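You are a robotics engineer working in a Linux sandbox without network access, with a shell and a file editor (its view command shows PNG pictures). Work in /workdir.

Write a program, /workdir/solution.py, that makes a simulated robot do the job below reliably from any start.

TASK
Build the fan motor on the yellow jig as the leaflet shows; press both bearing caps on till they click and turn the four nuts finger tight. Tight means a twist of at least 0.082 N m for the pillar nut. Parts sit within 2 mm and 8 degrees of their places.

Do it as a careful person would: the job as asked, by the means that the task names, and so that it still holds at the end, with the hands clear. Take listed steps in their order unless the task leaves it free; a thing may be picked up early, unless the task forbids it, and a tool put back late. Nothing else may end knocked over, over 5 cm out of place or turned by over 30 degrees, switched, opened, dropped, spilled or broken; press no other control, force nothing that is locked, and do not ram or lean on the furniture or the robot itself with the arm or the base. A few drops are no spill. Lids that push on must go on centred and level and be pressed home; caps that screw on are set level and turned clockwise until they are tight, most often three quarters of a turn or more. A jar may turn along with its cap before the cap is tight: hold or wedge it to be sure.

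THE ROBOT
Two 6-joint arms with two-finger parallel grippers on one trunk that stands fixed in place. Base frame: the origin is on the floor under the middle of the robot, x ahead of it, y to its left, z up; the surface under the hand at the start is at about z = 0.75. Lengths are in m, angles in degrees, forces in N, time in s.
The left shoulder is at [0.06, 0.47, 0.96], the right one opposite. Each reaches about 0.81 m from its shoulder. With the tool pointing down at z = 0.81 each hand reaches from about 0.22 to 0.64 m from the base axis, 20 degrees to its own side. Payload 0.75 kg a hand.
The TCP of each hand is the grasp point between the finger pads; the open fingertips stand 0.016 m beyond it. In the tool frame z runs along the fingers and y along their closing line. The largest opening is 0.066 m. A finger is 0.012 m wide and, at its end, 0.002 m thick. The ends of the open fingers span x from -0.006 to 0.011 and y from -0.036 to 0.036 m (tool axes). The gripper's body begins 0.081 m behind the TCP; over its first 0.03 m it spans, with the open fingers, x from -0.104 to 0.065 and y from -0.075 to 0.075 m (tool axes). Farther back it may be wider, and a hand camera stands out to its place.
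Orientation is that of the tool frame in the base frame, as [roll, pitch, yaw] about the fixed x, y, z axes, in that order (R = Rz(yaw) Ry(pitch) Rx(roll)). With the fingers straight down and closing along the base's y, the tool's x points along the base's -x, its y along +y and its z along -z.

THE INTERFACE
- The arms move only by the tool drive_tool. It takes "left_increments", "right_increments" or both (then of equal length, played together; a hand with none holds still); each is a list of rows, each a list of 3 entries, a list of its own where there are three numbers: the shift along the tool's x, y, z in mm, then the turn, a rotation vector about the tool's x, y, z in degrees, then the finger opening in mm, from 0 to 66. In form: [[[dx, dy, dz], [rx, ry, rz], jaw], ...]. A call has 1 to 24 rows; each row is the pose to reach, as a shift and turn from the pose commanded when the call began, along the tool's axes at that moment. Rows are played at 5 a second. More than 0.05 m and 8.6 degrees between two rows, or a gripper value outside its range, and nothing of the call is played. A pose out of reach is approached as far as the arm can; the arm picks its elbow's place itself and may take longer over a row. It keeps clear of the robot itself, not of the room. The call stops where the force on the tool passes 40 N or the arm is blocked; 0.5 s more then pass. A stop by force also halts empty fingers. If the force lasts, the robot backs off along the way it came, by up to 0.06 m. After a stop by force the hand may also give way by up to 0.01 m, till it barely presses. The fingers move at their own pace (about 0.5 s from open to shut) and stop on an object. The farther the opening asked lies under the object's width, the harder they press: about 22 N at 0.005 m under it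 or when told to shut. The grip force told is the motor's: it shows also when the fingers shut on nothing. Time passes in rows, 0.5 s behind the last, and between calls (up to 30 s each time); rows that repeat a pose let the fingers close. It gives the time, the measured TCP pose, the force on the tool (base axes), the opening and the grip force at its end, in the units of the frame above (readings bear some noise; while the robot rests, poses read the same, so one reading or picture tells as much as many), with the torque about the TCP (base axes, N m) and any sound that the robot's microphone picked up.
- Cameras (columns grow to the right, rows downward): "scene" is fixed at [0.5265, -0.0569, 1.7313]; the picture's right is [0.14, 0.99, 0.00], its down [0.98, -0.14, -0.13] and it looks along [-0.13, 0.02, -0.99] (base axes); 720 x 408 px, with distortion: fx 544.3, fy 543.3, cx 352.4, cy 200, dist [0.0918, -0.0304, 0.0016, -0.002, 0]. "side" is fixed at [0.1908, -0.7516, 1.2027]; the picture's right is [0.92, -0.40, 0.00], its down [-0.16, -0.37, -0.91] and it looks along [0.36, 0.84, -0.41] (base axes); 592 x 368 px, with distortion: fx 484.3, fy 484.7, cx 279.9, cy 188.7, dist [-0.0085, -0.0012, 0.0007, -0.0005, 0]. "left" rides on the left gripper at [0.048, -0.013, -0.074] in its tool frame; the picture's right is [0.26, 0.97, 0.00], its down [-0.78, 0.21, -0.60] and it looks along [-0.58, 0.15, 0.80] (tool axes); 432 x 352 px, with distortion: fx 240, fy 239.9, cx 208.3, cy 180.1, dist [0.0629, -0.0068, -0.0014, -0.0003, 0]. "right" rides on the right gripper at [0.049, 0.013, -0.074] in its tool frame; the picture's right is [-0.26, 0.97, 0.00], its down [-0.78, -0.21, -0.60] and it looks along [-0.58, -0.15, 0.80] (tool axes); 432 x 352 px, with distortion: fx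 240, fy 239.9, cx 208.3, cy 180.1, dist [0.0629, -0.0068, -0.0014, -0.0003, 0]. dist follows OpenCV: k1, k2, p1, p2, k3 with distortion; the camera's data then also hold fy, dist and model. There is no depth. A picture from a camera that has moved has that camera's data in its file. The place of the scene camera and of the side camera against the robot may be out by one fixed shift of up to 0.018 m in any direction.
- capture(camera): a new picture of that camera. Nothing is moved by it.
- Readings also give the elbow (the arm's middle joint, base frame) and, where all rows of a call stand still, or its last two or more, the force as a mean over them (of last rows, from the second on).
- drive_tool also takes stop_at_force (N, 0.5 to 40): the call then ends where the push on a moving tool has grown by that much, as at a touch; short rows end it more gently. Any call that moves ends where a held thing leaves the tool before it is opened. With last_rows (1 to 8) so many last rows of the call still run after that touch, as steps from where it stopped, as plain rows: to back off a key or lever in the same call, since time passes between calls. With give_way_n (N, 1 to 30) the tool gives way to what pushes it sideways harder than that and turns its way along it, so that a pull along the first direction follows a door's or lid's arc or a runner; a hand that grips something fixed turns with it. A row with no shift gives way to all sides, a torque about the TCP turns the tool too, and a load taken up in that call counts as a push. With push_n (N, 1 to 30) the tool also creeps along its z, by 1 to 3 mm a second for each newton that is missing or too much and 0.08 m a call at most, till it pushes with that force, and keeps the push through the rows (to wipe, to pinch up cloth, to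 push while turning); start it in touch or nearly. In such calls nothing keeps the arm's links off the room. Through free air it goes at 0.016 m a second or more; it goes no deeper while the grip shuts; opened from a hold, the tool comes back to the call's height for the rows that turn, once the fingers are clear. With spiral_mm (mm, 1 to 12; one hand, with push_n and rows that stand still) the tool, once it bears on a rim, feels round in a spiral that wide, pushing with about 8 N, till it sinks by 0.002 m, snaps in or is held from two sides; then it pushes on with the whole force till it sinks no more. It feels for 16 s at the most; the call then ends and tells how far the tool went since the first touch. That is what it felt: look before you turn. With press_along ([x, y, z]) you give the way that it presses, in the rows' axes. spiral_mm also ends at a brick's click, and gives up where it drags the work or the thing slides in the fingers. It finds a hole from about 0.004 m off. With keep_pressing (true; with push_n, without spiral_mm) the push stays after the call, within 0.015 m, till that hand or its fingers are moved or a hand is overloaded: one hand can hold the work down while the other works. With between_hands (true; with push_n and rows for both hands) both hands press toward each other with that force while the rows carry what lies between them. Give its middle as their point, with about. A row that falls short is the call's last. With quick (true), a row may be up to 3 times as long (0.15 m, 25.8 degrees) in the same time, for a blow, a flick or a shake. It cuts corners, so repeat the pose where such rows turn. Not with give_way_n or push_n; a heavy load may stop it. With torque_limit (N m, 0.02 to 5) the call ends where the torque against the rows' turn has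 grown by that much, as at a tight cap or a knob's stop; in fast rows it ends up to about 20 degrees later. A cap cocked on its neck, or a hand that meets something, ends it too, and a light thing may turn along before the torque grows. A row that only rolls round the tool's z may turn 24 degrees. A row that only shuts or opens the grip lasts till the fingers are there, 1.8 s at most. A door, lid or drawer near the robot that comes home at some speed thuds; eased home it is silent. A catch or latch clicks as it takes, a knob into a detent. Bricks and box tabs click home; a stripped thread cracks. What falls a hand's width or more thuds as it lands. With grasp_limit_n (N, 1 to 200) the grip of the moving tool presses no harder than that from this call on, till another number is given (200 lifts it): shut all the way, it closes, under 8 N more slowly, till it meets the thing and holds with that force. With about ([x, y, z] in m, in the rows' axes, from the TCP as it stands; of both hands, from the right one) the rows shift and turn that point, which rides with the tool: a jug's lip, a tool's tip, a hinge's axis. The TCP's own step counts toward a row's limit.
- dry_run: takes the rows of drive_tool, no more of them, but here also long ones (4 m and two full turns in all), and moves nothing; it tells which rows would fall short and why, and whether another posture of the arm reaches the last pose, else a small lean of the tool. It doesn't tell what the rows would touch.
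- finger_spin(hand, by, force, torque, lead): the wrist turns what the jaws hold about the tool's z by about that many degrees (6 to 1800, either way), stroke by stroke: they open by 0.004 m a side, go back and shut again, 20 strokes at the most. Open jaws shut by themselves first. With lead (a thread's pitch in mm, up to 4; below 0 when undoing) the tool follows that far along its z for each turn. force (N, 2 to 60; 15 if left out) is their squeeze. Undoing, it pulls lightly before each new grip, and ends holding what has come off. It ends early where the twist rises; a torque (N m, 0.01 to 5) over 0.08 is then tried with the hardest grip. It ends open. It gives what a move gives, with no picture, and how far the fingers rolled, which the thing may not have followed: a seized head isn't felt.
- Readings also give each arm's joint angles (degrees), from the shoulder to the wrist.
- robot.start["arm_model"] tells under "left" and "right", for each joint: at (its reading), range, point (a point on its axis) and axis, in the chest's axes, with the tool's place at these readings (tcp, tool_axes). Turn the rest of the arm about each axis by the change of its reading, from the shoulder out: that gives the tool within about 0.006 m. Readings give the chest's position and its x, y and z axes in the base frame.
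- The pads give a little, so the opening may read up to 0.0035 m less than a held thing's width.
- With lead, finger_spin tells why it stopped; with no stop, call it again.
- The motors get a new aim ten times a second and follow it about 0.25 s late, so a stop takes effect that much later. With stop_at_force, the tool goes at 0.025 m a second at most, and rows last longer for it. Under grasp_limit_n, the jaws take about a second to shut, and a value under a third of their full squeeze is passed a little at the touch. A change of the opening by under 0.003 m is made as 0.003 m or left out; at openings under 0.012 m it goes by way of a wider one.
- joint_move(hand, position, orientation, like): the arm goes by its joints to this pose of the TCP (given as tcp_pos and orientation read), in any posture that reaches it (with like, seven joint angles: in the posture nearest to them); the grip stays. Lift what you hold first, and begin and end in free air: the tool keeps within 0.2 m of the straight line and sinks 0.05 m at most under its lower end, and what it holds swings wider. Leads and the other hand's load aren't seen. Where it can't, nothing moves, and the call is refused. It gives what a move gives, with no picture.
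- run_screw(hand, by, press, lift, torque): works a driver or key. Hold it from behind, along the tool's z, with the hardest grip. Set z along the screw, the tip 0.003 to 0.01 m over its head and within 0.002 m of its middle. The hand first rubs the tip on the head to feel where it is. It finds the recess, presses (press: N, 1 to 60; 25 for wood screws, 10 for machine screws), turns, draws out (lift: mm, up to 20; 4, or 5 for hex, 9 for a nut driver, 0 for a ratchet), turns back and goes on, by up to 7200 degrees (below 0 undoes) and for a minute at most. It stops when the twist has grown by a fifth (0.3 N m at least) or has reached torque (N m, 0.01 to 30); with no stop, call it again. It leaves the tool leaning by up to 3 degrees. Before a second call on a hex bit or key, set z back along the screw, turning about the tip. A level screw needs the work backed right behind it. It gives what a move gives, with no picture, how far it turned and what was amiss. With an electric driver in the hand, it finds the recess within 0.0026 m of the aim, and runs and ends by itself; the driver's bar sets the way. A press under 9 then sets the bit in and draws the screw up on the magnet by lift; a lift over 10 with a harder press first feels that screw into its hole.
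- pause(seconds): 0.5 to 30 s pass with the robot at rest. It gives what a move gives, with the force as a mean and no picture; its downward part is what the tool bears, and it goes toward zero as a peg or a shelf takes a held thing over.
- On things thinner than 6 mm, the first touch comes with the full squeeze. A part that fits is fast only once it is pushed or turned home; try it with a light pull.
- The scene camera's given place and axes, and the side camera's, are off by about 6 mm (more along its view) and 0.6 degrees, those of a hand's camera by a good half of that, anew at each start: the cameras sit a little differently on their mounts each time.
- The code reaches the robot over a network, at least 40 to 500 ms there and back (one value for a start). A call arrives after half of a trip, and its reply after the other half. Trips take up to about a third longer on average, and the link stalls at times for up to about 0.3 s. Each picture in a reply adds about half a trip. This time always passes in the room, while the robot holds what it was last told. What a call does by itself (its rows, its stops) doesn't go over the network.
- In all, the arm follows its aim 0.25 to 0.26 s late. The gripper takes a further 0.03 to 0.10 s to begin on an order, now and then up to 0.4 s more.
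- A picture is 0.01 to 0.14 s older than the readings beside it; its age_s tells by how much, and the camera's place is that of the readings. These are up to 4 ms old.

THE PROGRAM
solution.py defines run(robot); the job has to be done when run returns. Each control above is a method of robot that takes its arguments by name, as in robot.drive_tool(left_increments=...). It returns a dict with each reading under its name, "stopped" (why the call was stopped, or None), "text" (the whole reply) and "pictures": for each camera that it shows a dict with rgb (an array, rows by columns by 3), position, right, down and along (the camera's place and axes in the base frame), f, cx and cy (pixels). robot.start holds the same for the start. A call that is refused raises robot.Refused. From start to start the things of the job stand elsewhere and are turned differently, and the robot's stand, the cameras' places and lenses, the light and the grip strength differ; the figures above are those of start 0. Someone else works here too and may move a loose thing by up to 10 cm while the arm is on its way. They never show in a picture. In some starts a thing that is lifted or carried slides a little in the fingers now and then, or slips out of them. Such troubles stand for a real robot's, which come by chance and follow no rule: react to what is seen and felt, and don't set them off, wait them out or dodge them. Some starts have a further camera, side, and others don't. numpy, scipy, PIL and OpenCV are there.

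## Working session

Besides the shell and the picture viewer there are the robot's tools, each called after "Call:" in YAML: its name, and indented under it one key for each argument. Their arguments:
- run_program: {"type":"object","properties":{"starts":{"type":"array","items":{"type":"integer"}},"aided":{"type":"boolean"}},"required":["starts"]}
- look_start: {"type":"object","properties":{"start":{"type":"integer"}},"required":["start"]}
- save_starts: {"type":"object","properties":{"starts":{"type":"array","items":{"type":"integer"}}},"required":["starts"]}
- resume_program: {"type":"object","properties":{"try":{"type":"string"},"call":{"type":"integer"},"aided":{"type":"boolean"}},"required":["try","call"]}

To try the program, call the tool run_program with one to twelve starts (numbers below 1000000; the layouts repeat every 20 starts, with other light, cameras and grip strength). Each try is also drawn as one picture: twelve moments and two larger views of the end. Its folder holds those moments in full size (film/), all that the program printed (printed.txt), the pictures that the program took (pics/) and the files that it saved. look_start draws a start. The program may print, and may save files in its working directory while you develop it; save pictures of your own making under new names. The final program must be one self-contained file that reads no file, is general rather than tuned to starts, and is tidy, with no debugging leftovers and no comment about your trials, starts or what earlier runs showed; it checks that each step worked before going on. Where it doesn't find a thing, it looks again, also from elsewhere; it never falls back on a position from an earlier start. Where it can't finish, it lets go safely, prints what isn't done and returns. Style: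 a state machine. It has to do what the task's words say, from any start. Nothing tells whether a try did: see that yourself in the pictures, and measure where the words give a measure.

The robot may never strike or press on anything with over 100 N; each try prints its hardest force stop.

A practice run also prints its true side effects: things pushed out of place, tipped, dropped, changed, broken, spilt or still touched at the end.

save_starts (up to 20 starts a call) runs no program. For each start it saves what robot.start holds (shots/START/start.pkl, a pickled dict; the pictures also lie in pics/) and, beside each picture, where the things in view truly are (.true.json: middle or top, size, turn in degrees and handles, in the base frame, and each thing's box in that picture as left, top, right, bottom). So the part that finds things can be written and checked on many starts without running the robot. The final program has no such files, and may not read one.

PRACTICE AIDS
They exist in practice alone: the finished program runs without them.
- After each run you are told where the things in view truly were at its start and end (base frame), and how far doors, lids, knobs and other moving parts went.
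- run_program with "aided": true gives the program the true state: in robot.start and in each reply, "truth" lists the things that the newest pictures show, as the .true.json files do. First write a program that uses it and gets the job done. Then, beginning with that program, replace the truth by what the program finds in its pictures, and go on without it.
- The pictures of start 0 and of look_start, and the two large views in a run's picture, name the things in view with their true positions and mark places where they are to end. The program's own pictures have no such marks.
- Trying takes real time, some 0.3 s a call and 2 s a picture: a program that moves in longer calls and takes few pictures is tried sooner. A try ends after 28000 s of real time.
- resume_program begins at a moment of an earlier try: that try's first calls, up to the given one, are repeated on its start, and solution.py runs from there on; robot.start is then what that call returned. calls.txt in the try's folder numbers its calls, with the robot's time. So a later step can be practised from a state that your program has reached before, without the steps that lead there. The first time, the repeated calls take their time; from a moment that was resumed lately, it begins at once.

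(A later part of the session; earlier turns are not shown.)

```bash
cd /workdir; cat src/g_job.py
```

```text
MOST_STRAIN = 3.15
THREAD_PITCH, FINGER_TIGHT = .8, .082


class State(Enum):
    SURVEY = auto()
    CHOOSE = auto()
    FIND = auto()
    PICK = auto()
    HAND_OVER = auto()
    FIT = auto()
    CHECK = auto()
    PRESS = auto()
    TIGHTEN = auto()
    NEXT = auto()
    RECOVER = auto()
    FINISH = auto()


class Plan(NamedTuple):
    score: float
    arm: Arm
    part: Body
    tilt: float
    take: float
    give: float
    spot: np.ndarray = None


def require(condition, otherwise):
    if not condition:
        raise Trouble(otherwise)


class Hands:
    """The two arms at the bench: seeing, and moving clear of the things and of each other."""

    def __init__(self, robot):
        self.robot, self.bench = robot, None
        self.arms = [Arm(robot, 'left'), Arm(robot, 'right')]

    def other(self, arm):
        return self.arms[arm is self.arms[0]]

    def see(self, arms, *loose):
        """Take pictures with these hands, and fit the hands and some loosened bodies to them."""
        views = [arm.look() for arm in arms]
        tools = {arm: Frame(*arm.pose()) for arm in self.arms} | {view.arm: view.tool for view in views}
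        things = self.bench.things
        for arm, tool in tools.items():
            if arm.load:
                arm.load.parent = tool
        for view in views:
            view.screens += fingers(tools[self.other(view.arm)], self.other(view.arm).gap)
            marks = [(view, [b for b in things if b.parent is None and b not in loose])]
            search(marks, view.tool, things, tries=60)
            fit(marks, [view.tool], things, spans=(3, 2))
        for body in loose:
            search([(view, [body]) for view in views], body, things, tries=100)
        fit([(view, things) for view in views], [view.tool for view in views] + list(loose), spans=(3, 2, 1.5))
        for view in views:
            view.arm.learn(view)
        for body in loose:
            body.fix()
        return views

    def room(self, arm, pose, hand):
        """How far a hand at a pose is from the things and from the mat."""
        R, p = pose
        return min(clearance(R, p, hand, self.bench.obstacles(), 15), (hand @ R[2]).min() + p[2] - self.bench.jig.p[2] - 4)

    def route(self, arm, R, p, jaw):
        """Joint readings up, across and down to a pose, as three lists."""
        A, b = arm.pose(arm.goal)
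        hands = [hand_skin(arm.gap, arm.load)] + ([] if arm.load else [hand_skin(jaw)])
        for z in max(b[2], p[2]) + np.arange(0, 200, 10):
            start, end = np.r_[b[:2], z], np.r_[p[:2], z]
            q0, q1 = arm.joints(A, start), arm.joints(R, end)
            way = np.linspace(q0, q1, arm.rows_between(q0, q1, 12, 5) + 1)
            if all(self.room(arm, arm.pose(q), hand) > 11 for q in way for hand in hands):
                break
        return (arm.line(A, start, 14) if z > b[2] + 1 else [], arm.swing(q0, q1),
                arm.line(R, p, 18, (R, end)) if z > p[2] + 1 else [])

    def travel(self, arm, R, p, jaw=None, alone=False):
        """Go to a pose over the things; the other hand gives way first if it has to."""
        jaw = arm.jaw if jaw is None else jaw
        up, across, down = self.route(arm, R, p, jaw)
        if not alone:
            self.make_room(arm, [arm.pose(q) for q in up + across + down])
        arm.follow(up + across + down, [arm.jaw] * len(up) + [jaw] * len(across + down))

    def make_room(self, arm, poses):
        other = self.other(arm)
        there = other.pose()
        if not other.load and min(apart(pose, there) for pose in poses) < 14:
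            self.withdraw(other)

    def withdraw(self, arm):
        """Draw a hand back to its own side."""
        z = self.bench.jig.p[2]
        self.travel(arm, attitude(30 * arm.side, 25), np.array([400, -250 * arm.side, z + 180]), OPEN, alone=True)

    def back_off(self, arm):
        """Rise from a part that has been let go, to where the camera sees it."""
        R, p = arm.pose(arm.goal)
        arm.go(R, p + 20 * UP, pace=7)
        self.travel(arm, R, p + 25 * UP - 70 * R[:, 2], OPEN)

    def watch(self, arm, parts, worker):
        """Bring a hand's camera to where it sees these parts while the other hand works."""
        pose = lookout(arm, parts, worker, self.bench.obstacles())
        if pose is None:
            self.withdraw(arm)
        elif np.linalg.norm(pose[1] - arm.pose()[1]) > 12 or np.linalg.norm(to_rv(pose[0] @ arm.pose()[0].T)) > 4:
            self.travel(arm, *pose, OPEN)

    def lift(self, arm, height):
        """Raise what a hand has gripped; far out, where the shoulder is too weak for it, by the other joints."""
        R, p = arm.pose(arm.goal)
        if arm.strain(arm.goal) < MOST_STRAIN:
            arm.go(R, p + height * UP, pace=8)
            if arm.q[1] < arm.goal[1] + 1.5:
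                return
            arm.halt()
        inward, hand = bearing(arm.shoulder - p), hand_skin(arm.gap, arm.load)
        paths = [self.hauling(arm, inward + turn) for turn in (0, -20, 20)]
        path = max(paths, key=lambda path: min(min(self.room(arm, arm.pose(q), hand) for q in path[4:]), 8))
        self.make_room(arm, [arm.pose(q) for q in path])
        arm.follow(path)

    @staticmethod
    def hauling(arm, direction):
        """Joint readings up and then along a direction, with the shoulder still and the hand yawing instead."""
        (R, p), yaw, path = arm.pose(arm.goal), 0, []
        for shift in [7.5 * UP] * 4 + [Rz(direction) @ [7.5, 0, 0]] * 16:
            p = p + shift
            while arm.joints(Rz(yaw) @ R, p)[1] < arm.goal[1] and abs(yaw) < 70:
                yaw -= .25 * arm.side
            path.append(arm.joints(Rz(yaw) @ R, p))
            path[-1][1] = arm.goal[1]
        return path

    def let_go(self, arm, jaw):
        """Open a hand on what it has set down."""
        arm.load.parent = Frame(*arm.pose())
        arm.load.move_to(None)
        heavy, arm.load, arm.weight = arm.weight > 1, None, 0.
        if heavy:
            arm.follow([arm.goal])
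        arm.grip(min(jaw, OPEN), grasp_limit_n=200)


class Job(Hands):
    """The state machine that builds the motor. Each state's method returns the next state."""

    def __init__(self, robot):
        super().__init__(robot)
        self.state, self.done, self.troubles, self.plan = State.SURVEY, 0, 0, None

    def run(self):
        while self.state:
            self.state = self.advance()

    def advance(self):
        try:
            return getattr(self, self.state.name.lower())()
        except (Trouble, self.robot.Refused) as trouble:
            print(f'{self.state.name.lower()}, step {self.done + 1}: {trouble}')
            self.troubles += 1
            if self.state is State.FINISH:
                return None
            return State.RECOVER if self.troubles < 8 else State.FINISH

    @property
    def step(self):
        return STEPS[self.done]

    def axis(self, guide, height):
        """The point, at a height over the mat, on the line along which a guide takes the step's part."""
        R, p = self.guide(guide).world()
        p = p + R @ [*self.step.at, 0]
        return p + R[:, 2] * (self.bench.jig.p[2] + height - p[2]) / R[2, 2]

    def guide(self, name):
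        return [b for b in self.bench.built if b.name == name][-1]

    def seat(self, height):
        return self.axis(self.step.stages[-1][0], height)

    def carrying(self, point, yaw=None):
        """The tool's pose that holds the part upright at a point."""
        R = upright(self.plan.part, self.plan.give, bearing(self.bench.jig.R[:, 0]) if yaw is None else yaw)
        return R, point - R @ self.plan.part.p

    def held_at(self, point=np.zeros(3)):
        """Where a point of the held part is, by the arm's readings."""
        R, p = self.plan.arm.pose()
        return R @ (self.plan.part.R @ point + self.plan.part.p) + p

    def held_height(self):
        return self.held_at()[2] - self.bench.jig.p[2]

    def holds(self, arm):
        return -4.5 < arm.gap - self.step.width < 2

    def look_round(self, across, heading, tilt, ahead=0):
        """Bring each hand's camera over its own side of the mat."""
        mat = self.bench.mat
        reach = np.abs(mat.R[1, :2]) @ self.bench.mat_half
        for arm in self.arms:
            self.travel(arm, *vantage(arm, mat.p + [ahead, -arm.side * across * reach, 0], heading * arm.side, tilt), OPEN)

    def survey(self):
        """Find the jig, the mat and the parts."""
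        for arm in self.arms:
            arm.halt()
        guesses = []
        for camera in self.robot.start['pictures']:
            if not guesses:
                pic = self.robot.capture(camera=camera)['pictures'][camera]
                guesses = guess_jig(View(pic, Frame(camera_axes(pic), np.array(pic['position']) * 1000)))
        require(guesses, 'no camera shows the jig')
        self.bench = bench = Bench(guesses[0])
        for aside, heading in ((140, 15), (90, 30), (30, 45)):
            for arm in self.arms:
                self.travel(arm, *vantage(arm, bench.jig.p + [15, -arm.side * aside, 0], heading * arm.side, 25), OPEN)
            views = bench.anchor([arm.look() for arm in self.arms])
            if len(views) == 2:
                break
        require(len(views) == 2, 'the hands do not see the jig')
        for view in views:
            view.arm.learn(view)
        bench.outline(views)
        bench.discover(views, [name for name in bench.missing() if KINDS[name].radius > 10])
        self.look_round(.59, 50, 12)
        views += self.see(self.arms)
        bench.adjust(views)
        bench.forget(views, .55)
        bench.complete(views)
        bench.adjust(views)
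        bench.outline(views)
        bench.stands = [Body(ARMATURE_BLOCK, p=np.r_[b.p[:2], bench.jig.p[2]]) for b in bench.loose('armature')]
        return State.CHOOSE

    def find(self):
        """Look for the step's part from one place after another."""
        for place in ((.46, 15, 25), (.59, 50, 12), (.25, 30, 15), (.75, 0, 10), (.4, 20, 5, -60), (.45, 35, 20, 50)):
            self.look_round(*place)
            views = self.see(self.arms)
            self.bench.forget(views, .2)
            self.bench.complete(views)
            if self.bench.loose(self.step.name):
                return State.CHOOSE
        raise Trouble(f'no {self.step.name} is to be seen')

    def weigh_up(self, arm, part, spot=None):
        """The best way for an arm to take a part to its seat, or to a spot on the table."""
        step, bench, plans = self.step, self.bench, []
        bodies = bench.obstacles(part)
        for tilt in step.tilts:
            taking, take = best_heading(arm, step, part.p, bearing(part.R[:, 0]), tilt, [step.width + 12], bodies, (0, 25, 50))
            if spot is not None:
                giving, give = best_heading(arm, step, spot, 0, tilt, [step.width + 6], bodies, (0, 25, 50))
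            elif step.name == 'nut':
                span, give = widest_stroke(arm, step, self.seat(step.rest), tilt, bodies)
                giving = .2 + span / 300 if span else -1
            else:
                giving, give = best_heading(arm, step, self.seat(step.low + 3), bearing(bench.jig.R[:, 0]), tilt,
                                            [step.width, step.width + 5], bodies, (0, 10, 25, 45, 65))
            plans.append(Plan(min(taking, giving) - .08 * len(plans), arm, part, tilt, take, give, spot))
            if plans[-1].score > .6:
                break
        return max(plans, key=lambda plan: plan.score)

    def table_spot(self):
        """A free place on the table before the mat, which both arms reach."""
        bench, kind = self.bench, KINDS[self.step.name]
        places = [np.array([x, y]) for x in np.arange(500, 280, -4.) for y in (0, 40, -40, 80, -80)]
        places = [xy for xy in places if bench.off_mat(xy) > 56
                  and all(np.linalg.norm(b.p[:2] - xy) > 80 for b in bench.loose() if b is not self.plan.part)]
        xy = min(places, key=lambda xy: np.linalg.norm(xy - [500, 0]) + abs(xy[1]))
        return np.r_[xy, bench.floor(xy) + FOOT.get(self.step.name, 0)]

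    def choose(self):
        """Decide which part to take with which arm; where neither reaches both it and its seat, it is handed over."""
        parts = self.bench.loose(self.step.name)
        if not parts:
            return State.FIND
        pairs = sorted(product(self.arms, parts),
                       key=lambda pair: (pair[0].name != self.step.hand, np.linalg.norm(pair[1].p - pair[0].shoulder)))
        plans = []
        for arm, part in pairs:
            plans.append(self.weigh_up(arm, part))
            if plans[-1].score > .1:
                break
        self.plan = max(plans, key=lambda plan: plan.score)
        if self.plan.score < -.1:
            spot = self.table_spot()
            self.plan = max((self.weigh_up(arm, part, spot) for arm, part in pairs
                             if np.linalg.norm(part.p - spot) > 30), key=lambda plan: plan.score, default=self.plan)
        require(self.plan.score > -.3, f'the {self.step.name} is out of reach')
        return State.PICK

    def post_watcher(self):
        """Put the free hand where it sees the part go on."""
        step, plan = self.step, self.plan
        heights = [entry for _, entry, _ in step.stages[::-1]]
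        parts = [Body(plan.part.shape, p=self.seat(z), name=step.name) for z in heights]
        worker = [grasp_pose(step, self.seat(z), plan.give, plan.tilt) for z in heights + [step.low, 125, 160]]
        worker.append((worker[0][0], worker[0][1] + 25 * UP - 70 * worker[0][0][:, 2]))
        self.watch(self.other(plan.arm), parts, worker)

    def pick(self):
        """Grip the part and lift it."""
        step, plan, bench = self.step, self.plan, self.bench
        arm, part, kind = plan.arm, plan.part, KINDS[step.name]
        R, p = grasp_pose(step, part.p, plan.take, plan.tilt)
        self.travel(arm, R, p + 25 * UP, min(step.width + 13, OPEN))
        views = self.see([arm], part.loosen((2, 2, .3), (.01, .01, 5 if kind.period else .01)))
        if credit(views, part, bench.things) < .35:
            print(f'the {step.name} is not where it was')
            bench.things.remove(part)
            bench.discover(views, [step.name])
            require(bench.loose(step.name), f'no {step.name} is in sight')
            return State.CHOOSE
        heading = plan.take + (wrap(bearing(part.R[:, 0]) - plan.take, kind.period) if kind.period else 0)
        miss = arm.settle(*grasp_pose(step, part.p, heading, plan.tilt), *((1.2, 1.2) if kind.weight else (.8, .7)))
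        require(miss[2] < 3, f'the fingers do not get down to the {step.name}')
        arm.grip(0, grasp_limit_n=2 if step.name == 'felt' else 200)
        require(self.holds(arm), f'the fingers have not shut on the {step.name}')
        part.move_to(Frame(*arm.pose()))
        part.p[1] = 0
        arm.load, arm.weight, arm.goal = part, kind.weight, arm.q
        self.lift(arm, 50 if step.name == 'armature' else 30)
        self.track([arm])
        return State.FIT if plan.spot is None else State.HAND_OVER

    def track(self, arms, *loose):
        """See how the held part sits in the fingers."""
        arm, part = self.plan.arm, self.plan.part
        R, p = part.R, part.p
        for shift, turn in ((1, 3.5), (4, 12)):
            require(self.holds(arm), f'the {part.name} has left the fingers')
            part.R, part.p = R, p
            views = self.see(arms, part.loosen((shift, .35 * shift, shift), (turn / 2, turn, turn / 2)), *loose)
            if resemblance(views, part, self.bench.things)[0] > .42:
                return
            loose = ()
        raise Trouble(f'the {part.name} is not seen in the fingers')

    def set_down(self, spot):
        """Stand the held part on a spot and let go of it."""
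        arm, part = self.plan.arm, self.plan.part
        self.travel(arm, *self.carrying(spot + 12 * UP, 0))
        self.track([arm])
        arm.go(*self.carrying(spot - 3 * UP, 0), pace=3)
        self.let_go(arm, self.step.width + 12)
        part.R = Rz(bearing(part.R[:, 0]))
        self.back_off(arm)
        self.see([arm], part.loosen((2, 2, 1.5), (.01, .01, 3)))

    def hand_over(self):
        """Leave the part where the other arm reaches it."""
        self.set_down(self.plan.spot)
        return State.CHOOSE

    def enter(self, guide, entry, tolerance):
        """Centre the held part over a guide and start it on."""
        arm, part, step = self.plan.arm, self.plan.part, self.step
        nose = min(part.shape.slabs[:, 5].min(), 0) * UP
        low = max(entry - 7, step.low)
        on = max(entry - 3, step.rest + 2.5, low + 3.5)
        for attempt in range(3):
            for _ in range(3):
                arm.settle(*self.carrying(self.axis(guide, entry + 4)), tolerance, 1.5, part.R @ nose + part.p)
                self.track(self.arms, *self.loosened(guide))
                if np.hypot(*(self.held_at(nose) - self.axis(guide, entry))[:2]) < tolerance + .2:
                    break
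            arm.sink(max(self.held_height() - low, 1))
            if self.held_height() > on:
                self.wiggle(self.axis(guide, low))
            if self.held_height() <= on:
                return
            arm.go(*self.carrying(self.axis(guide, entry + 10)), pace=5)
        raise Trouble(f'the {step.name} does not go on')

    def loosened(self, guide):
        """The guide, freed for a fit as far as it has play."""
        body = self.guide(guide)
        if guide == 'armature':
            return [body.loosen((.3, .3, .3), (.7, .7, .01))]
        return [body.loosen((.4, .4, .2), .01)] if guide == 'bush' else []

    def wiggle(self, point):
        """Feel round a point with the held part."""
        R, p = self.carrying(point)
        arm = self.plan.arm
        arm.follow([arm.joints(R, p + Rz(a) @ [r, 0, 0]) for r in (1, 1.6, 2.2) for a in np.arange(7) * 360 / 7]
                   + [arm.joints(R, p)])

    def fit(self):
        """Bring the held part over its seat and lower it all the way."""
        arm, step = self.plan.arm, self.step
        guide, entry, _ = step.stages[0]
        self.post_watcher()
        self.travel(arm, *self.carrying(self.axis(guide, entry + 17)))
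        self.track(self.arms, *self.loosened(guide))
        self.clicks = arm.clicks
        for stage in step.stages:
            self.enter(*stage)
        if step.name == 'nut':
            return State.TIGHTEN
        if step.low < step.stages[-1][1] - 7:
            arm.go(*self.carrying(self.seat(step.low)), pace=6)
        if self.held_height() > step.low + 5.5:
            self.wiggle(self.seat(step.low))
        self.let_go(arm, step.width + (8 if KINDS[step.name].weight else 5))
        self.back_off(arm)
        return State.CHECK

    def check(self):
        """See that the part sits in its place."""
        step, part, bench = self.step, self.plan.part, self.bench
        seat, square = self.seat(step.rest), KINDS[step.name].period == 90
        part.R, part.p = bench.jig.R.copy(), seat.copy()
        views = self.see(self.arms, part.loosen((1.2, 1.2, 2), (2.5, 2.5, 2 if square else .01)))
        off = part.p - seat
        require(resemblance(views, part, bench.things)[0] > .4, f'the {step.name} is not seen in its place')
        require(np.hypot(*off[:2]) < 2.5 and abs(off[2]) < 2.5 and slant(part.R) < 8, f'the {step.name} is not seated')
        if step.name != 'armature':
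            part.R = Rz(bearing(part.R[:, 0]))
        bench.built.append(part)
        return State.PRESS if step.name == 'cap' else State.NEXT

    def press(self):
        """Press the cap with the fingertips, harder and harder, till it clicks."""
        arm, cap = self.plan.arm, self.plan.part
        R = attitude(self.plan.give, self.plan.tilt)
        p = cap.p + cap.shape.slabs[0, 6] * UP - R @ [10.9, 0, TIP]
        self.travel(arm, R, p + 15 * UP, 18)
        self.see(self.arms, cap.loosen((.5, .5, .5), .01))
        p = cap.p + cap.shape.slabs[0, 6] * UP - R @ [10.9, 0, TIP]
        arm.settle(R, p + 4 * UP, .8, 1.5)
        arm.sink(4)
        aim, give = arm.aim, -np.degrees(arm.forward(arm.q)[2][2]) / 1000 / PRESS_STIFFNESS
        for force in (6, 11, 16, 21, 26, 31):
            arm.drive([aim + give * (force - 2.5), aim + give * force])
            if (arm.clicks > self.clicks and force > 10) or arm.force[2] > 32:
                break
        arm.drive([aim + give * force / 2, aim])
        self.back_off(arm)
        require(arm.clicks > self.clicks, 'the cap has not clicked')
        self.see(self.arms, cap.loosen((.5, .5, 1), .01))
        return State.NEXT

    def stroke(self, arm, tilt, first, span, height, readings=1):
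        """Shut the fingers on the nut, turn it clockwise, and go back open. Returns the greatest twist that was read."""
        step, twists = self.step, []
        headings = np.linspace(first, first - span, int(span / 7.2) + 2)
        arc = [arm.joints(*grasp_pose(step, self.seat(height - 1.5), h, tilt)) for h in headings]
        shut = [arm.goal] * (0 if arm.load else 4)
        for piece in np.array_split(np.arange(1, len(arc)), min(readings, len(arc) - 1)):
            arm.follow(shut + [arc[k] for k in piece], 0)
            twists.append(arm.torque[2])
            shut = []
        require(self.holds(arm), 'the fingers have not shut on the nut')
        if arm.load:
            self.let_go(arm, step.width + 8)
        back = [arm.joints(*grasp_pose(step, self.seat(height), h, tilt)) for h in headings[-2::-1]]
        arm.follow([arm.goal] * 3 + back, step.width + 8)
        return max(twists)

    def nut_height(self, arm, height):
        """See how far down its rod the nut is."""
        nut, bench = self.plan.part, self.bench
        arm.jump(arm.goal)
        bench.things.remove(nut)
        view, = self.see([arm])
        found = try_out(view, 'nut', self.seat(height), bench.things, (.2, .2, 1.5))
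        nut.R, nut.p = found.R, found.p
        bench.things.append(nut)
        require(credit([view], nut, bench.things) > .35, 'the nut is not seen on its rod')
        return nut.p[2] - bench.jig.p[2]

    def tighten(self):
        """Run the nut down by strokes about its rod, till it stands still and the fingers slip over its corners."""
        step, plan, bench = self.step, self.plan, self.bench
        seat, bodies = self.seat(step.rest), bench.obstacles(plan.part)
        arm, tilt = plan.arm, plan.tilt
        if arm.load:
            span = widest_stroke(arm, step, seat, tilt, bodies)[0]
            height = self.held_height()
            self.make_room(arm, [grasp_pose(step, seat, plan.give - turn, tilt) for turn in range(0, span + 1, 10)])
            for _ in range(int(100 / max(span, 20)) + 1):
                self.stroke(arm, tilt, plan.give, max(span, 20), height)
            height = self.nut_height(arm, height)
        else:
            height = plan.part.p[2] - bench.jig.p[2]
        (span, first), arm, tilt = max(((widest_stroke(a, step, seat, t, bodies), a, t) for a in self.arms for t in step.tilts),
                                       key=lambda c: c[0][0] + 12 * (c[1] is plan.arm) + 6 * (c[2] == plan.tilt))
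        self.make_room(arm, [grasp_pose(step, seat, first - turn, tilt) for turn in range(0, span + 1, 10)])
        R, p = grasp_pose(step, self.seat(height), first, tilt)
        if np.linalg.norm(to_rv(R @ arm.pose()[0].T)) > 4:
            self.travel(arm, R, p + 22 * UP, step.width + 8)
            self.see([arm])
            arm.settle(*grasp_pose(step, self.seat(height), first, tilt), 1, 1.5)
        strokes, running = int(np.ceil(300 / span)), []
        for _ in range(16):
            twists = [self.stroke(arm, tilt, first, span, max(height - k * span / 360 * THREAD_PITCH, step.rest))
                      for k in range(strokes)]
            before, height = height, self.nut_height(arm, max(height - .6, step.rest))
            if height < step.rest + 1 and before - height < .3:
                break
            running += twists
        require(height < step.rest + 1, 'the nut does not run down')
        free = np.median(running[:-strokes] or [.04])
        for k in range(6):
            twist = self.stroke(arm, tilt, first - 5 * (k % 3), min(span - 5 * (k % 3), 65), height, readings=9) - free
            if k and twist > FINGER_TIGHT + .02:
                break
        self.nut_height(arm, height)
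        self.back_off(arm)
        print(f'nut tight at {twist:.2f} N m')
        bench.built.append(plan.part)
        return State.NEXT

    def next(self):
        print(f'step {self.done + 1} is done: {self.step.name}')
        self.done, self.troubles = self.done + 1, 0
        return State.CHOOSE if self.done < len(STEPS) else State.FINISH

    def recover(self):
        return State.FINISH

    def finish(self):
        """Let go, draw both hands back and tell what isn't done."""
        print('not done:', ', '.join(step.name for step in STEPS[self.done:]) or 'nothing')
        for arm in self.arms:
            if self.bench and not arm.load:
                self.withdraw(arm)


def run(robot):
    Job(robot).run()
```

```bash
cd /workdir; cat dev/lab.py; ls dev; ls shots/0; cat solution.py | head -60; ls runs | tail -20
```

```text
"""experiment helpers on top of core (true map)"""
import pickle,sys,os,time,glob
from core import *
import core
np.set_printoptions(precision=2,suppress=True,linewidth=200)
MAT=758.
SHAPES={k:v.shape for k,v in KINDS.items()}
class Tap:
    """counts and logs calls"""
    def __init__(s,robot,n=0): s.r=robot; s.n=n; s.log=[]; s.start=robot.start; s.Refused=robot.Refused
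    def __getattr__(s,k):
        if k.startswith('__') or k in('r','n','log'): raise AttributeError(k)
        f=getattr(s.r,k)
        def g(**kw):
            o=f(**kw); s.n+=1
            extra=[l for l in o['text'].split('\n') if not l.startswith(('clock','left_','right_','chest','stops so','stopped in','left joints','right joints'))]
            if k!='capture':
                n=kw.get('hand') or ('left' if 'left_increments' in kw else 'right')
                print(s.n,k[:5],n[0],len(kw.get(n+'_increments',())),o['clock'],np.array(o[n+'_tcp_pos'])*1000,o[n+'_joint angles'],o[n+'_wrist_force'],o[n+'_finger_gap'],file=open('trace.txt','a'))
            if k!='capture' and (extra or o['stopped']): print('   !!',s.n,k,str(o['stopped'])[:90],extra)
            s.log.append((s.n,k,kw,{a:b for a,b in o.items() if a not in('text','arm_model')})); return o
        return g
def true_map():
    W={}
    def add(name,kind,x,y,z=0): W[name]=Body(SHAPES[kind],p=(x,y,MAT+z),name=name)
    add('jig','jig',520.2,-60)
    for n,x,y,z in [('front bell',475,-195,0),('rear bell',475,75,0),('stator',585,75,10.1),('armature',595,165,34.3),('spacer',595,215,0)]: add(n,n,x,y,z)
    for k,x,y,y2 in (('bush',455,155,-275),('felt',455,208,-328),('cap',515,175,-295)): add(k+'L',k,x,y); add(k+'R',k,x,y2)
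    for k in range(4): add('washer%d'%k,'washer',570,-175-48*k,10.4); add('nut%d'%k,'nut',620,-175-48*k,1.8)
    s=Shape(8); c=[(114.1,307.5),(-114.1,307.5),(-114.1,-307.5),(114.1,-307.5)]
    for k in range(4): s.line((*c[k],3.7),(*c[k-1],3.7))
    W['tray']=Body(s,p=(535.2,-57,MAT),name='tray')
    W['block']=Body(Shape(2).block(17.66,1.01,0,30.9),p=(595,165,MAT),name='block')
    return W
def draw(view,bodies,others=(),s=2,crop=None,gamma=.7,span=2,flip=True):
    im=cv2.resize((255*(view.rgb[...,::-1]/255.)**gamma).astype(np.uint8),None,fx=s,fy=s,interpolation=cv2.INTER_CUBIC)
    if bodies:
      e=Edges(view,bodies,others).seek(span); r=e.misses()
      for uv,w,m in zip(e.uv,e.weight/np.maximum(e.share,1e-6),r):
        c=(0,255,0) if w>.3 and abs(m)<.7 else ((0,255,255) if w>.3 else (255,0,255))
        cv2.circle(im,tuple(np.round((uv+.5)*s-.5).astype(int)),0 if s<3 else 1,c,-1)
    if crop is not None:
        x,y,w,h=[int(v*s) for v in crop]; x=max(0,min(x,im.shape[1]-w)); y=max(0,min(y,im.shape[0]-h)); im=im[y:y+h,x:x+w]
    return np.ascontiguousarray(im[::-1,::-1]) if flip else im
class Lab:
    def __init__(s,robot):
        s.t=Tap(robot); s.W=true_map(); s.L=Arm(s.t,'left'); s.R=Arm(s.t,'right'); s.held={}
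        for a in (s.L,s.R):
            v=a.look(robot.start['pictures'][a.name]); B=list(s.W.values())
            search([(v,B)],v.tool,tries=800); e=fit([(v,B)],[v.tool],spans=(4,3,2,1.5)); a.learn(v)
            print(a.name,'mount',a.mount.p,round(a.mount_match,2),'match',round(e[0].agreement()[0],2))
        [a.jump(a.joints(a.pose()[0],a.pose()[1]+8*UP)) for a in (s.L,s.R)]
    def see(s,a,loose=(),tag='',quiet=False):
        v=a.look(); B=[b for b in s.W.values()]; free=[v.tool]
        for h in s.held.values(): 
            if h[0] is not a: h[1].parent=Frame(*h[0].pose())
        if a.name in s.held:
            h=s.held[a.name][1]; h.parent=v.tool
        fixed=[b for b in B if v.tool not in b.chain() and b not in loose]
        search([(v,fixed)],v.tool,others=B,tries=60)
        for b in loose: search([(v,[b])],b,others=B,tries=100)
        e=fit([(v,B)],free+list(loose),spans=(3,2,1.5))[0]
        d=v.tool.offset(); a.learn(v)
        if not quiet: print(s.t.n,'see',tag,round(e.agreement()[0],2),'surprise',d[:3],np.degrees(d[3:]),*[(b.name,round(e.agreement(b)[0],2)) for b in loose])
        cv2.imwrite('o%03d_%s.png'%(s.t.n,tag),draw(v,B)); return v
    def err(s,a,tag=''):
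        R,p=a.pose(); A,b=a.pose(a.goal)
        print(s.t.n,tag,'err',p-b,to_rv(R@A.T),'dq',a.q-a.goal,'F',a.force,'gap',round(a.gap,1))
    def save(s,tag='end'):
        r,log=s.t.r,s.t.log; pickle.dump(log,open('log.pkl','wb'))
        st,rf=s.t.start,s.t.Refused; s.t.r=s.t.start=s.t.Refused=None; s.t.log=[]
        pickle.dump(s,open('state_%s.pkl'%tag,'wb')); s.t.r,s.t.log,s.t.start,s.t.Refused=r,log,st,rf; print('SAVED',tag,s.t.n)
def resume(robot,run,tag='end'):
    s=pickle.load(open(glob.glob('/workdir/runs/%s*'%run)[0]+'/state_%s.pkl'%tag,'rb')); s.t.r=robot; s.t.start=robot.start; s.t.Refused=robot.Refused
    for a in (s.L,s.R):
        if not hasattr(a,'weight'): a.weight=0.
    for b in s.W.values():
        k=b.name.rstrip('LR0123')
        if k in SHAPES: b.shape=SHAPES[k]
    return s
def grasp_pose(b,heading,tilt,height,depth=3):
    """pad point (depth mm behind the tips) on the part's axis at this height"""
    R=attitude(heading,tilt); return R,b.world()[1]+height*UP-R@[5.5,0,16.1-depth]
def carry(b,R,p):
    """tool pose that puts held body b at (R,p)"""
    A=R@b.R.T; return A,p-A@b.p
def where(a,b):
    R,p=a.pose(); return R@b.R,R@b.p+p
def centre(a):
    a.sense=np.zeros(6); a.goal=a.q; return a.drive([a.command(a.q,0)])
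def settle(a,R,p,tol=(.5,.8),back=8,tries=4,**kw):
    if np.linalg.norm(a.pose()[1]-p)>back+8: a.go(R,p+(back+3)*UP,pace=10)
    n=a.robot.n; e=a.settle(R,p,tol[0],tol[1],back,tries); print(a.robot.n,'settle',(a.robot.n-n)//2,e); return e
def sink(a,mm,n=3): return a.follow([a.goal+a.way*mm*t for t in np.linspace(0,1,n+1)[1:]])
def pick(s,a,name,heading,tilt,height,width,x=5.9,tol=(1,1),lift=40,weight=0,**kw):
    b=s.W[name]; R=attitude(heading,tilt); P=lambda:b.world()[1]+height*UP-R@[x,0,16.1]
    now=a.pose(); 
    if now[1][2]<900: a.go(now[0],np.r_[now[1][:2],915],pace=25)
    a.swing(R,np.r_[P()[:2],915],jaw=min(66,width+14)); a.go(R,P()+25*UP,pace=25)
    s.see(a,[b.loosen((2,2,.01),(.01,.01,3))],tag='pre')
    settle(a,R,P(),tol); a.grip(0,**kw); print('gap',a.gap,a.reply[a.name+'_finger_force'],a.force)
    b.move_to(Frame(*a.pose())); b.p[1]=0; s.held[a.name]=(a,b); p0=b.p.copy(); a.goal=a.q; a.weight=weight
    (lift(a) if callable(lift) else a.go(R,a.pose()[1]+lift*UP,pace=8)); s.see(a,[b.loosen((1,.3,1),(2,4,2))],tag='up'); print('in hand',p0,b.p,to_rv(b.world()[0]))
    return b
def let_go(s,a,jaw):
    b=s.held.pop(a.name)[1]; b.parent=Frame(*a.pose()); b.move_to(None); a.weight=0; a.drive([a.head_for(a.goal)]); a.grip(jaw); return b
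def rise(a,z=915,jaw=None):
    R,p=a.pose(a.goal)
    if p[2]<z-3: a.go(R,np.r_[p[:2],z],pace=20,jaw=jaw)
def park(s,a):
    rise(a,890)
    if a.name=='left': a.swing(attitude(-65,40),np.array([465,55,885.]),jaw=66)
    else: a.swing(attitude(65,35),np.array([465,-170,885.]),jaw=66)
def away(s,a):
    rise(a,900); a.swing(attitude(30*a.side,25),np.array([400,-230*a.side,930.]))
def both(s,a,b,tag,prior=((1,.4,1),(1.5,3,1.5))):
    """held part b seen by both hands"""
    o=s.L if a is s.R else s.R; v=a.look(); w=o.look(); B=list(s.W.values()); b.parent=v.tool; w.screens+=v.screens
    fixed=[x for x in B if x is not b]
    for u in (v,w): search([(u,fixed)],u.tool,others=B,tries=60); fit([(u,fixed)],[u.tool],others=B,spans=(3,2))
    p0,R0=b.p.copy(),b.R.copy(); b.loosen(*prior); search([(v,[b]),(w,[b])],b,others=B,tries=100)
    e=fit([(v,B),(w,B)],[v.tool,w.tool,b],spans=(3,2,1.5)); d=v.tool.offset(); a.learn(v); o.learn(w)
    print(s.t.n,'both',tag,*['%.2f/%.2f'%(x.agreement()[0],x.agreement(b)[0]) for x in e],'sur',d[:3],'slid',b.p-p0,to_rv(b.R@R0.T),'at',b.world()[1]-s.W['jig'].p,to_rv(b.world()[0]))
    c=lambda u:np.r_[u.project(b.world()[1])-[100,85],200,170]
    cv2.imwrite('o%03d_%s.png'%(s.t.n,tag),np.hstack([draw(u,B,s=4,crop=c(u)) for u in (v,w)])); return v,w
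def level(b,heading=None):
    """upright pose for a held round part with the tool at this heading"""
    up=b.R[:,2]; y=unit(np.array([0,1,0.])-up*up[1]); x=np.cross(y,up)
    return Rz(heading)@np.c_[x,y,up].T
def wiggle(a,R,p,radii=(1,1.6,2.2),n=7):
    a.follow([a.joints(R,p+r*np.array([np.cos(t),np.sin(t),0])) for r in radii for t in np.arange(n)*2*np.pi/n]+[a.joints(R,p)])
def insert(s,a,b,pose,base,entry,final,hover=6,over=7,look=True,tol=(.6,1.5),pace=3):
    """pose(): tool attitude; base: xy target at mat level; entry/final: heights of the part's origin"""
    T=lambda z:(pose(),base+z*UP-pose()@b.p)
    for k in range(2):
        settle(a,*T(entry+hover),tol=tol,back=8)
        if look: both(s,a,b,'hov')
        e=where(a,b)[1]-base
        if np.hypot(*e[:2])<tol[0]+.2: break
    z=max(entry-over,final-2)
    sink(a,entry+hover-z,int((entry+hover-z)/pace)+1); e=where(a,b)[1]-base; print(s.t.n,'down',e,'want',z,a.force)
    if e[2]>z+(entry-z)*.6:
        wiggle(a,*T(z)); e=where(a,b)[1]-base; print(s.t.n,'wiggled',e,a.force)
        if e[2]>z+(entry-z)*.6: return False
    if z>final-2: a.follow(a.line(*T(final-2),6)); e=where(a,b)[1]-base; print(s.t.n,'home',e,'want',final,a.force)
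    return True
def check(s,b,tag,prior=((2,2,2),(4,4,.01)),arms=None):
    V=[a.look() for a in arms or (s.L,s.R)]; B=list(s.W.values()); fixed=[x for x in B if x is not b]
    if len(V)>1: V[0].screens,V[1].screens=V[0].screens+V[1].screens,V[0].screens+V[1].screens
    for u in V: search([(u,fixed)],u.tool,others=B,tries=60); fit([(u,fixed)],[u.tool],others=B,spans=(3,2))
    b.loosen(*prior); search([(u,[b]) for u in V],b,others=B,tries=200)
    e=fit([(u,B) for u in V],[u.tool for u in V]+[b],spans=(3,2,1.5))
    for u in V: u.arm.learn(u)
    print(s.t.n,'check',tag,*['%.2f/%.2f'%(x.agreement()[0],x.agreement(b)[0]) for x in e],'at',b.world()[1]-s.W['jig'].p,to_rv(b.world()[0]))
    c=lambda u:np.r_[u.project(b.world()[1]+5*UP)-[60,50],120,100]
    cv2.imwrite('o%03d_%s.png'%(s.t.n,tag),np.hstack([draw(u,B,s=5,crop=c(u)) for u in V]))
def drop_in(s,a,b,heading,z,width,final,down=4):
    J=s.W['jig'].p; T=lambda z:(level(b,heading),np.r_[s.W['rear bell'].p[:2],J[2]+z]-level(b,heading)@b.p)
    rise(a,885); a.go(*T(112),pace=20); s.see(a,[b.loosen((1,.3,1),(2,4,2))],tag='over',quiet=True)
    a.go(*T(z+14),pace=12); both(s,a,b,'hov')
    settle(a,*T(z)); print('F',a.force); sink(a,down); print('F',a.force,where(a,b)[1]-J); both(s,a,b,'low')
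    let_go(s,a,width+4); a.go(a.pose(a.goal)[0],a.pose(a.goal)[1]+45*UP,pace=8); a.grip(45)
    b.R=np.eye(3); b.p=J+final*UP; check(s,b,b.name)
STIFF=np.array([1.5,4.3,4.2,1.4,1.2,1.])
def press(s,a,b,heading,tilt,gap=18):
    A=attitude(heading,tilt); top=b.world()[1]+12.6*UP
    settle(a,A,top+2*UP-A@[10.9,0,16.1],tol=(1,1.5)); sink(a,2); q=a.q; c=a.aim
    give=-np.degrees(a.forward(q)[2][2])/1000/STIFF; last=0
    for F in (6,11,16,21,26,31):
        a.drive([c+give*f for f in np.linspace(last,F,3)[1:]]); last=F; A,p=a.pose()
        print(s.t.n,F,a.force,p+A@[10.9,0,16.1]-top,[k for k in a.reply if not k.startswith(('left','right','chest'))][3:])
        if 'heard' in a.reply or a.force[2]>33: break
    a.drive([c+give*f for f in np.linspace(last,0,3)[1:]]); a.go(A,p+25*UP,pace=8)
def ferry(s,name,tilt,h,foot,lift=45,t2=22):
    L,R,W=s.L,s.R,s.W
    away(s,R)
    b=pick(s,L,name,0,tilt,h,58,lift=lift,tol=(1.2,1.2))
    spot=np.array([365,0,750.+foot])
    A,p=carry(b,np.eye(3),spot)
    L.go(A,p+55*UP,pace=20); L.go(A,p+8*UP,pace=10); s.see(L,[b.loosen((1,.3,1),(2,4,2))],tag='ferry'); A,p=carry(b,np.eye(3),spot)
    L.go(A,p-3*UP,pace=3); s.err(L,'set'); print(where(L,b)[1]); let_go(s,L,66); s.err(L,'open'); b.R=Rz(bearing(b.R[:,0]))
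    rise(L,850); check(s,b,'ferried',(1.5,(3,3,3)),[L]); park(s,L)
    return pick(s,R,name,0,t2,h,58,lift=45,tol=(1.2,1.2))

def haul(a,shifts,pace=8):
    """move the TCP by these shifts without raising the shoulder: the hand yaws instead"""
    R,p=a.pose(a.goal); b=s_b=None; q1=a.goal[1]; yaw=0; path=[]
    for d in shifts:
        n=int(np.linalg.norm(d)/pace)+1
        for k in range(n):
            p=p+d/n
            while a.joints(Rz(yaw)@R,p)[1]<q1 and abs(yaw)<70: yaw-=.25*a.side
            q=a.joints(Rz(yaw)@R,p); q[1]=q1; path.append(q)
    a.follow(path); print('hauled',yaw,a.q,a.goal,a.pose()[1],a.force)
def watch(s,a,point,worker):
    t=time.time(); R,p=lookout(a,point,worker,[b for b in s.W.values() if b.parent is None]); print('lookout',bearing(R[:,2]).round(),(180-slant(R)).round(),p.round(),round(time.time()-t,2))
    A,b=a.pose(a.goal); z=max(b[2],p[2],925); rise(a,z); a.swing(R,np.r_[p[:2],z],jaw=66); a.go(R,p,pace=25)
def thread(s,a,o,b,heading,final,jaw,tol=.4,first=True):
    W=s.W; J=W['jig'].p; m=W['armature']
    def axis(z): R,p=m.world(); return p+R[:,2]*(J[2]+z-p[2])
    top=m.world()[1][2]+96.9-J[2]
    T=lambda z:(level(b,heading),axis(z)-level(b,heading)@b.p)
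    a.go(a.pose(a.goal)[0],np.r_[a.pose()[1][:2],T(160)[1][2]],pace=20); a.go(*T(160),pace=20); both(s,a,b,'over',((1,.4,1),(2,4,2)))
    ok=insert(s,a,b,lambda:level(b,heading),np.r_[axis(top)[:2],J[2]],top,final,hover=4,over=8,tol=(tol,1.5)); print(ok)
    if ok:
        let_go(s,a,jaw); A,p=a.pose(a.goal); a.go(A,p+25*UP,pace=8); a.go(A,p+70*UP,pace=15,jaw=45); b.R=np.eye(3); b.p=axis(final); check(s,b,b.name,((1,1,2),(2,2,.01))); b.fix()
    return ok
def gp(P,h,t,height,x): A=attitude(h,t); return A,P+height*UP-A@[x,0,16.1]
def best_heading(a,P,t,height,x,gaps,B,ups=(0,60)):
    out=[]
    for h in bearing(P-a.shoulder)+np.arange(-80,81,8):
        A,p=gp(P,h,t,height,x); e=min(ease(a.joints(A,p+z*UP)) for z in ups)
        if e>0: out.append((min(e,min(clearance(A,p,g,B) for g in gaps)/6)-abs(h-bearing(P-a.shoulder))/500,h))
    return max(out,default=(-9,0))
def plan(s,a,b,seat,height,x,width,tilts=range(16,52,4)):
    B=[o for o in s.W.values() if o is not b]; t0=time.time(); out=[]
    for t in tilts:
        u,v=best_heading(a,b.p,t,height,x,[width+12],B),best_heading(a,seat,t,height,x,[width,width+5],B); out.append((min(u[0],v[0])-t/400,t,u[1],v[1]))
    print('plan',np.array(max(out)),round(time.time()-t0,2)); return max(out)[1:]
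def put_nut(s,b,c,tilts,h2=None,height=13):
    L,R,W=s.L,s.R,s.W; J=W['jig'].p; base=J+[*c,0]
    t,h1,h3=plan(s,R,b,base+92*UP,height,5.9,13,tilts); h2=h3 if h2 is None else h2
    T=lambda z:(level(b,h2),base+z*UP-level(b,h2)@b.p)
    rise(R,925); pick(s,R,b.name,0,t,height,13,lift=30,tol=(.8,.8))
    watch(s,L,base+95*UP,[T(z) for z in (95,88,150)]+[gp(base+90*UP,h,t,13,5.9) for h in (h2-30,h2-60,h2-90)])
    R.go(R.pose(R.goal)[0],np.r_[R.pose()[1][:2],T(150)[1][2]],pace=20); R.swing(*T(150)); R.go(*T(112),pace=15); both(s,R,b,'over',((1,.4,1),(3,6,3)))
    for k in range(2):
        settle(R,*T(98),tol=(.4,1.5)); both(s,R,b,'hov'); e=where(R,b)[1]-base
        if np.hypot(*e[:2])<.6: break
    sink(R,9,4); print('sunk',where(R,b)[1]-base,R.force); both(s,R,b,'on')
    return t
__pycache__
arm.py
c1.py
c2.py
cal.py
core.py
dbg.py
f1.py
f2.py
f3.py
f4.py
f5.py
g1.py
g2.pkl
g2.py
g3.pkl
g3.py
g4.pkl
g4.py
g5.py
h1.py
h2.py
hand.py
k1.py
k2.py
k3.py
k4.py
k5.py
k6.py
k7.py
k8.py
kin.py
lab.py
lab_old.py
m1.py
m2.py
m3.py
m4.py
poses.pkl
s0.py
s1.py
s2.py
s3.py
s4.py
s5.py
s6.py
tri.py
vis.py
pics
start.pkl
import sys; sys.path.insert(0,'/workdir/dev')
from lab import *
def run(robot):
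    t=Tap(robot); A=[Arm(t,'left'),Arm(t,'right')]; out=[]
    for a in A: a.jump(a.joints(a.pose()[0],a.pose()[1]+8*UP))
    for h,far,tilt in ((15,140,25),(50,180,12)):
        for a in A:
            T=np.array([535,-57-far*a.side,758.]); R=attitude(h*a.side,tilt)
            ray=R@a.mount.R@[0,-.3,1]; eye=T-ray*(235/-ray[2]); p=eye-R@a.mount.p
            a.swing(R,p); print(a.name,p.round(),round(ease(a.q),1))
        for a in A: out.append((a.name,t.capture(camera=a.name)['pictures'][a.name],a.q,a.gap))
    out.append(('scene',t.capture(camera='scene')['pictures']['scene']))
    pickle.dump(({k:v for k,v in robot.start.items()},out),open('survey.pkl','wb'))
033_start9
034_start9
035_start9
036_start9
037_start9
038_start9
039_start21
039_start24
039_start25
039_start27
039_start31
039_start33
039_start34
039_start38
040_start24
040_start27
040_start31
040_start33
040_start38
040_start39
```

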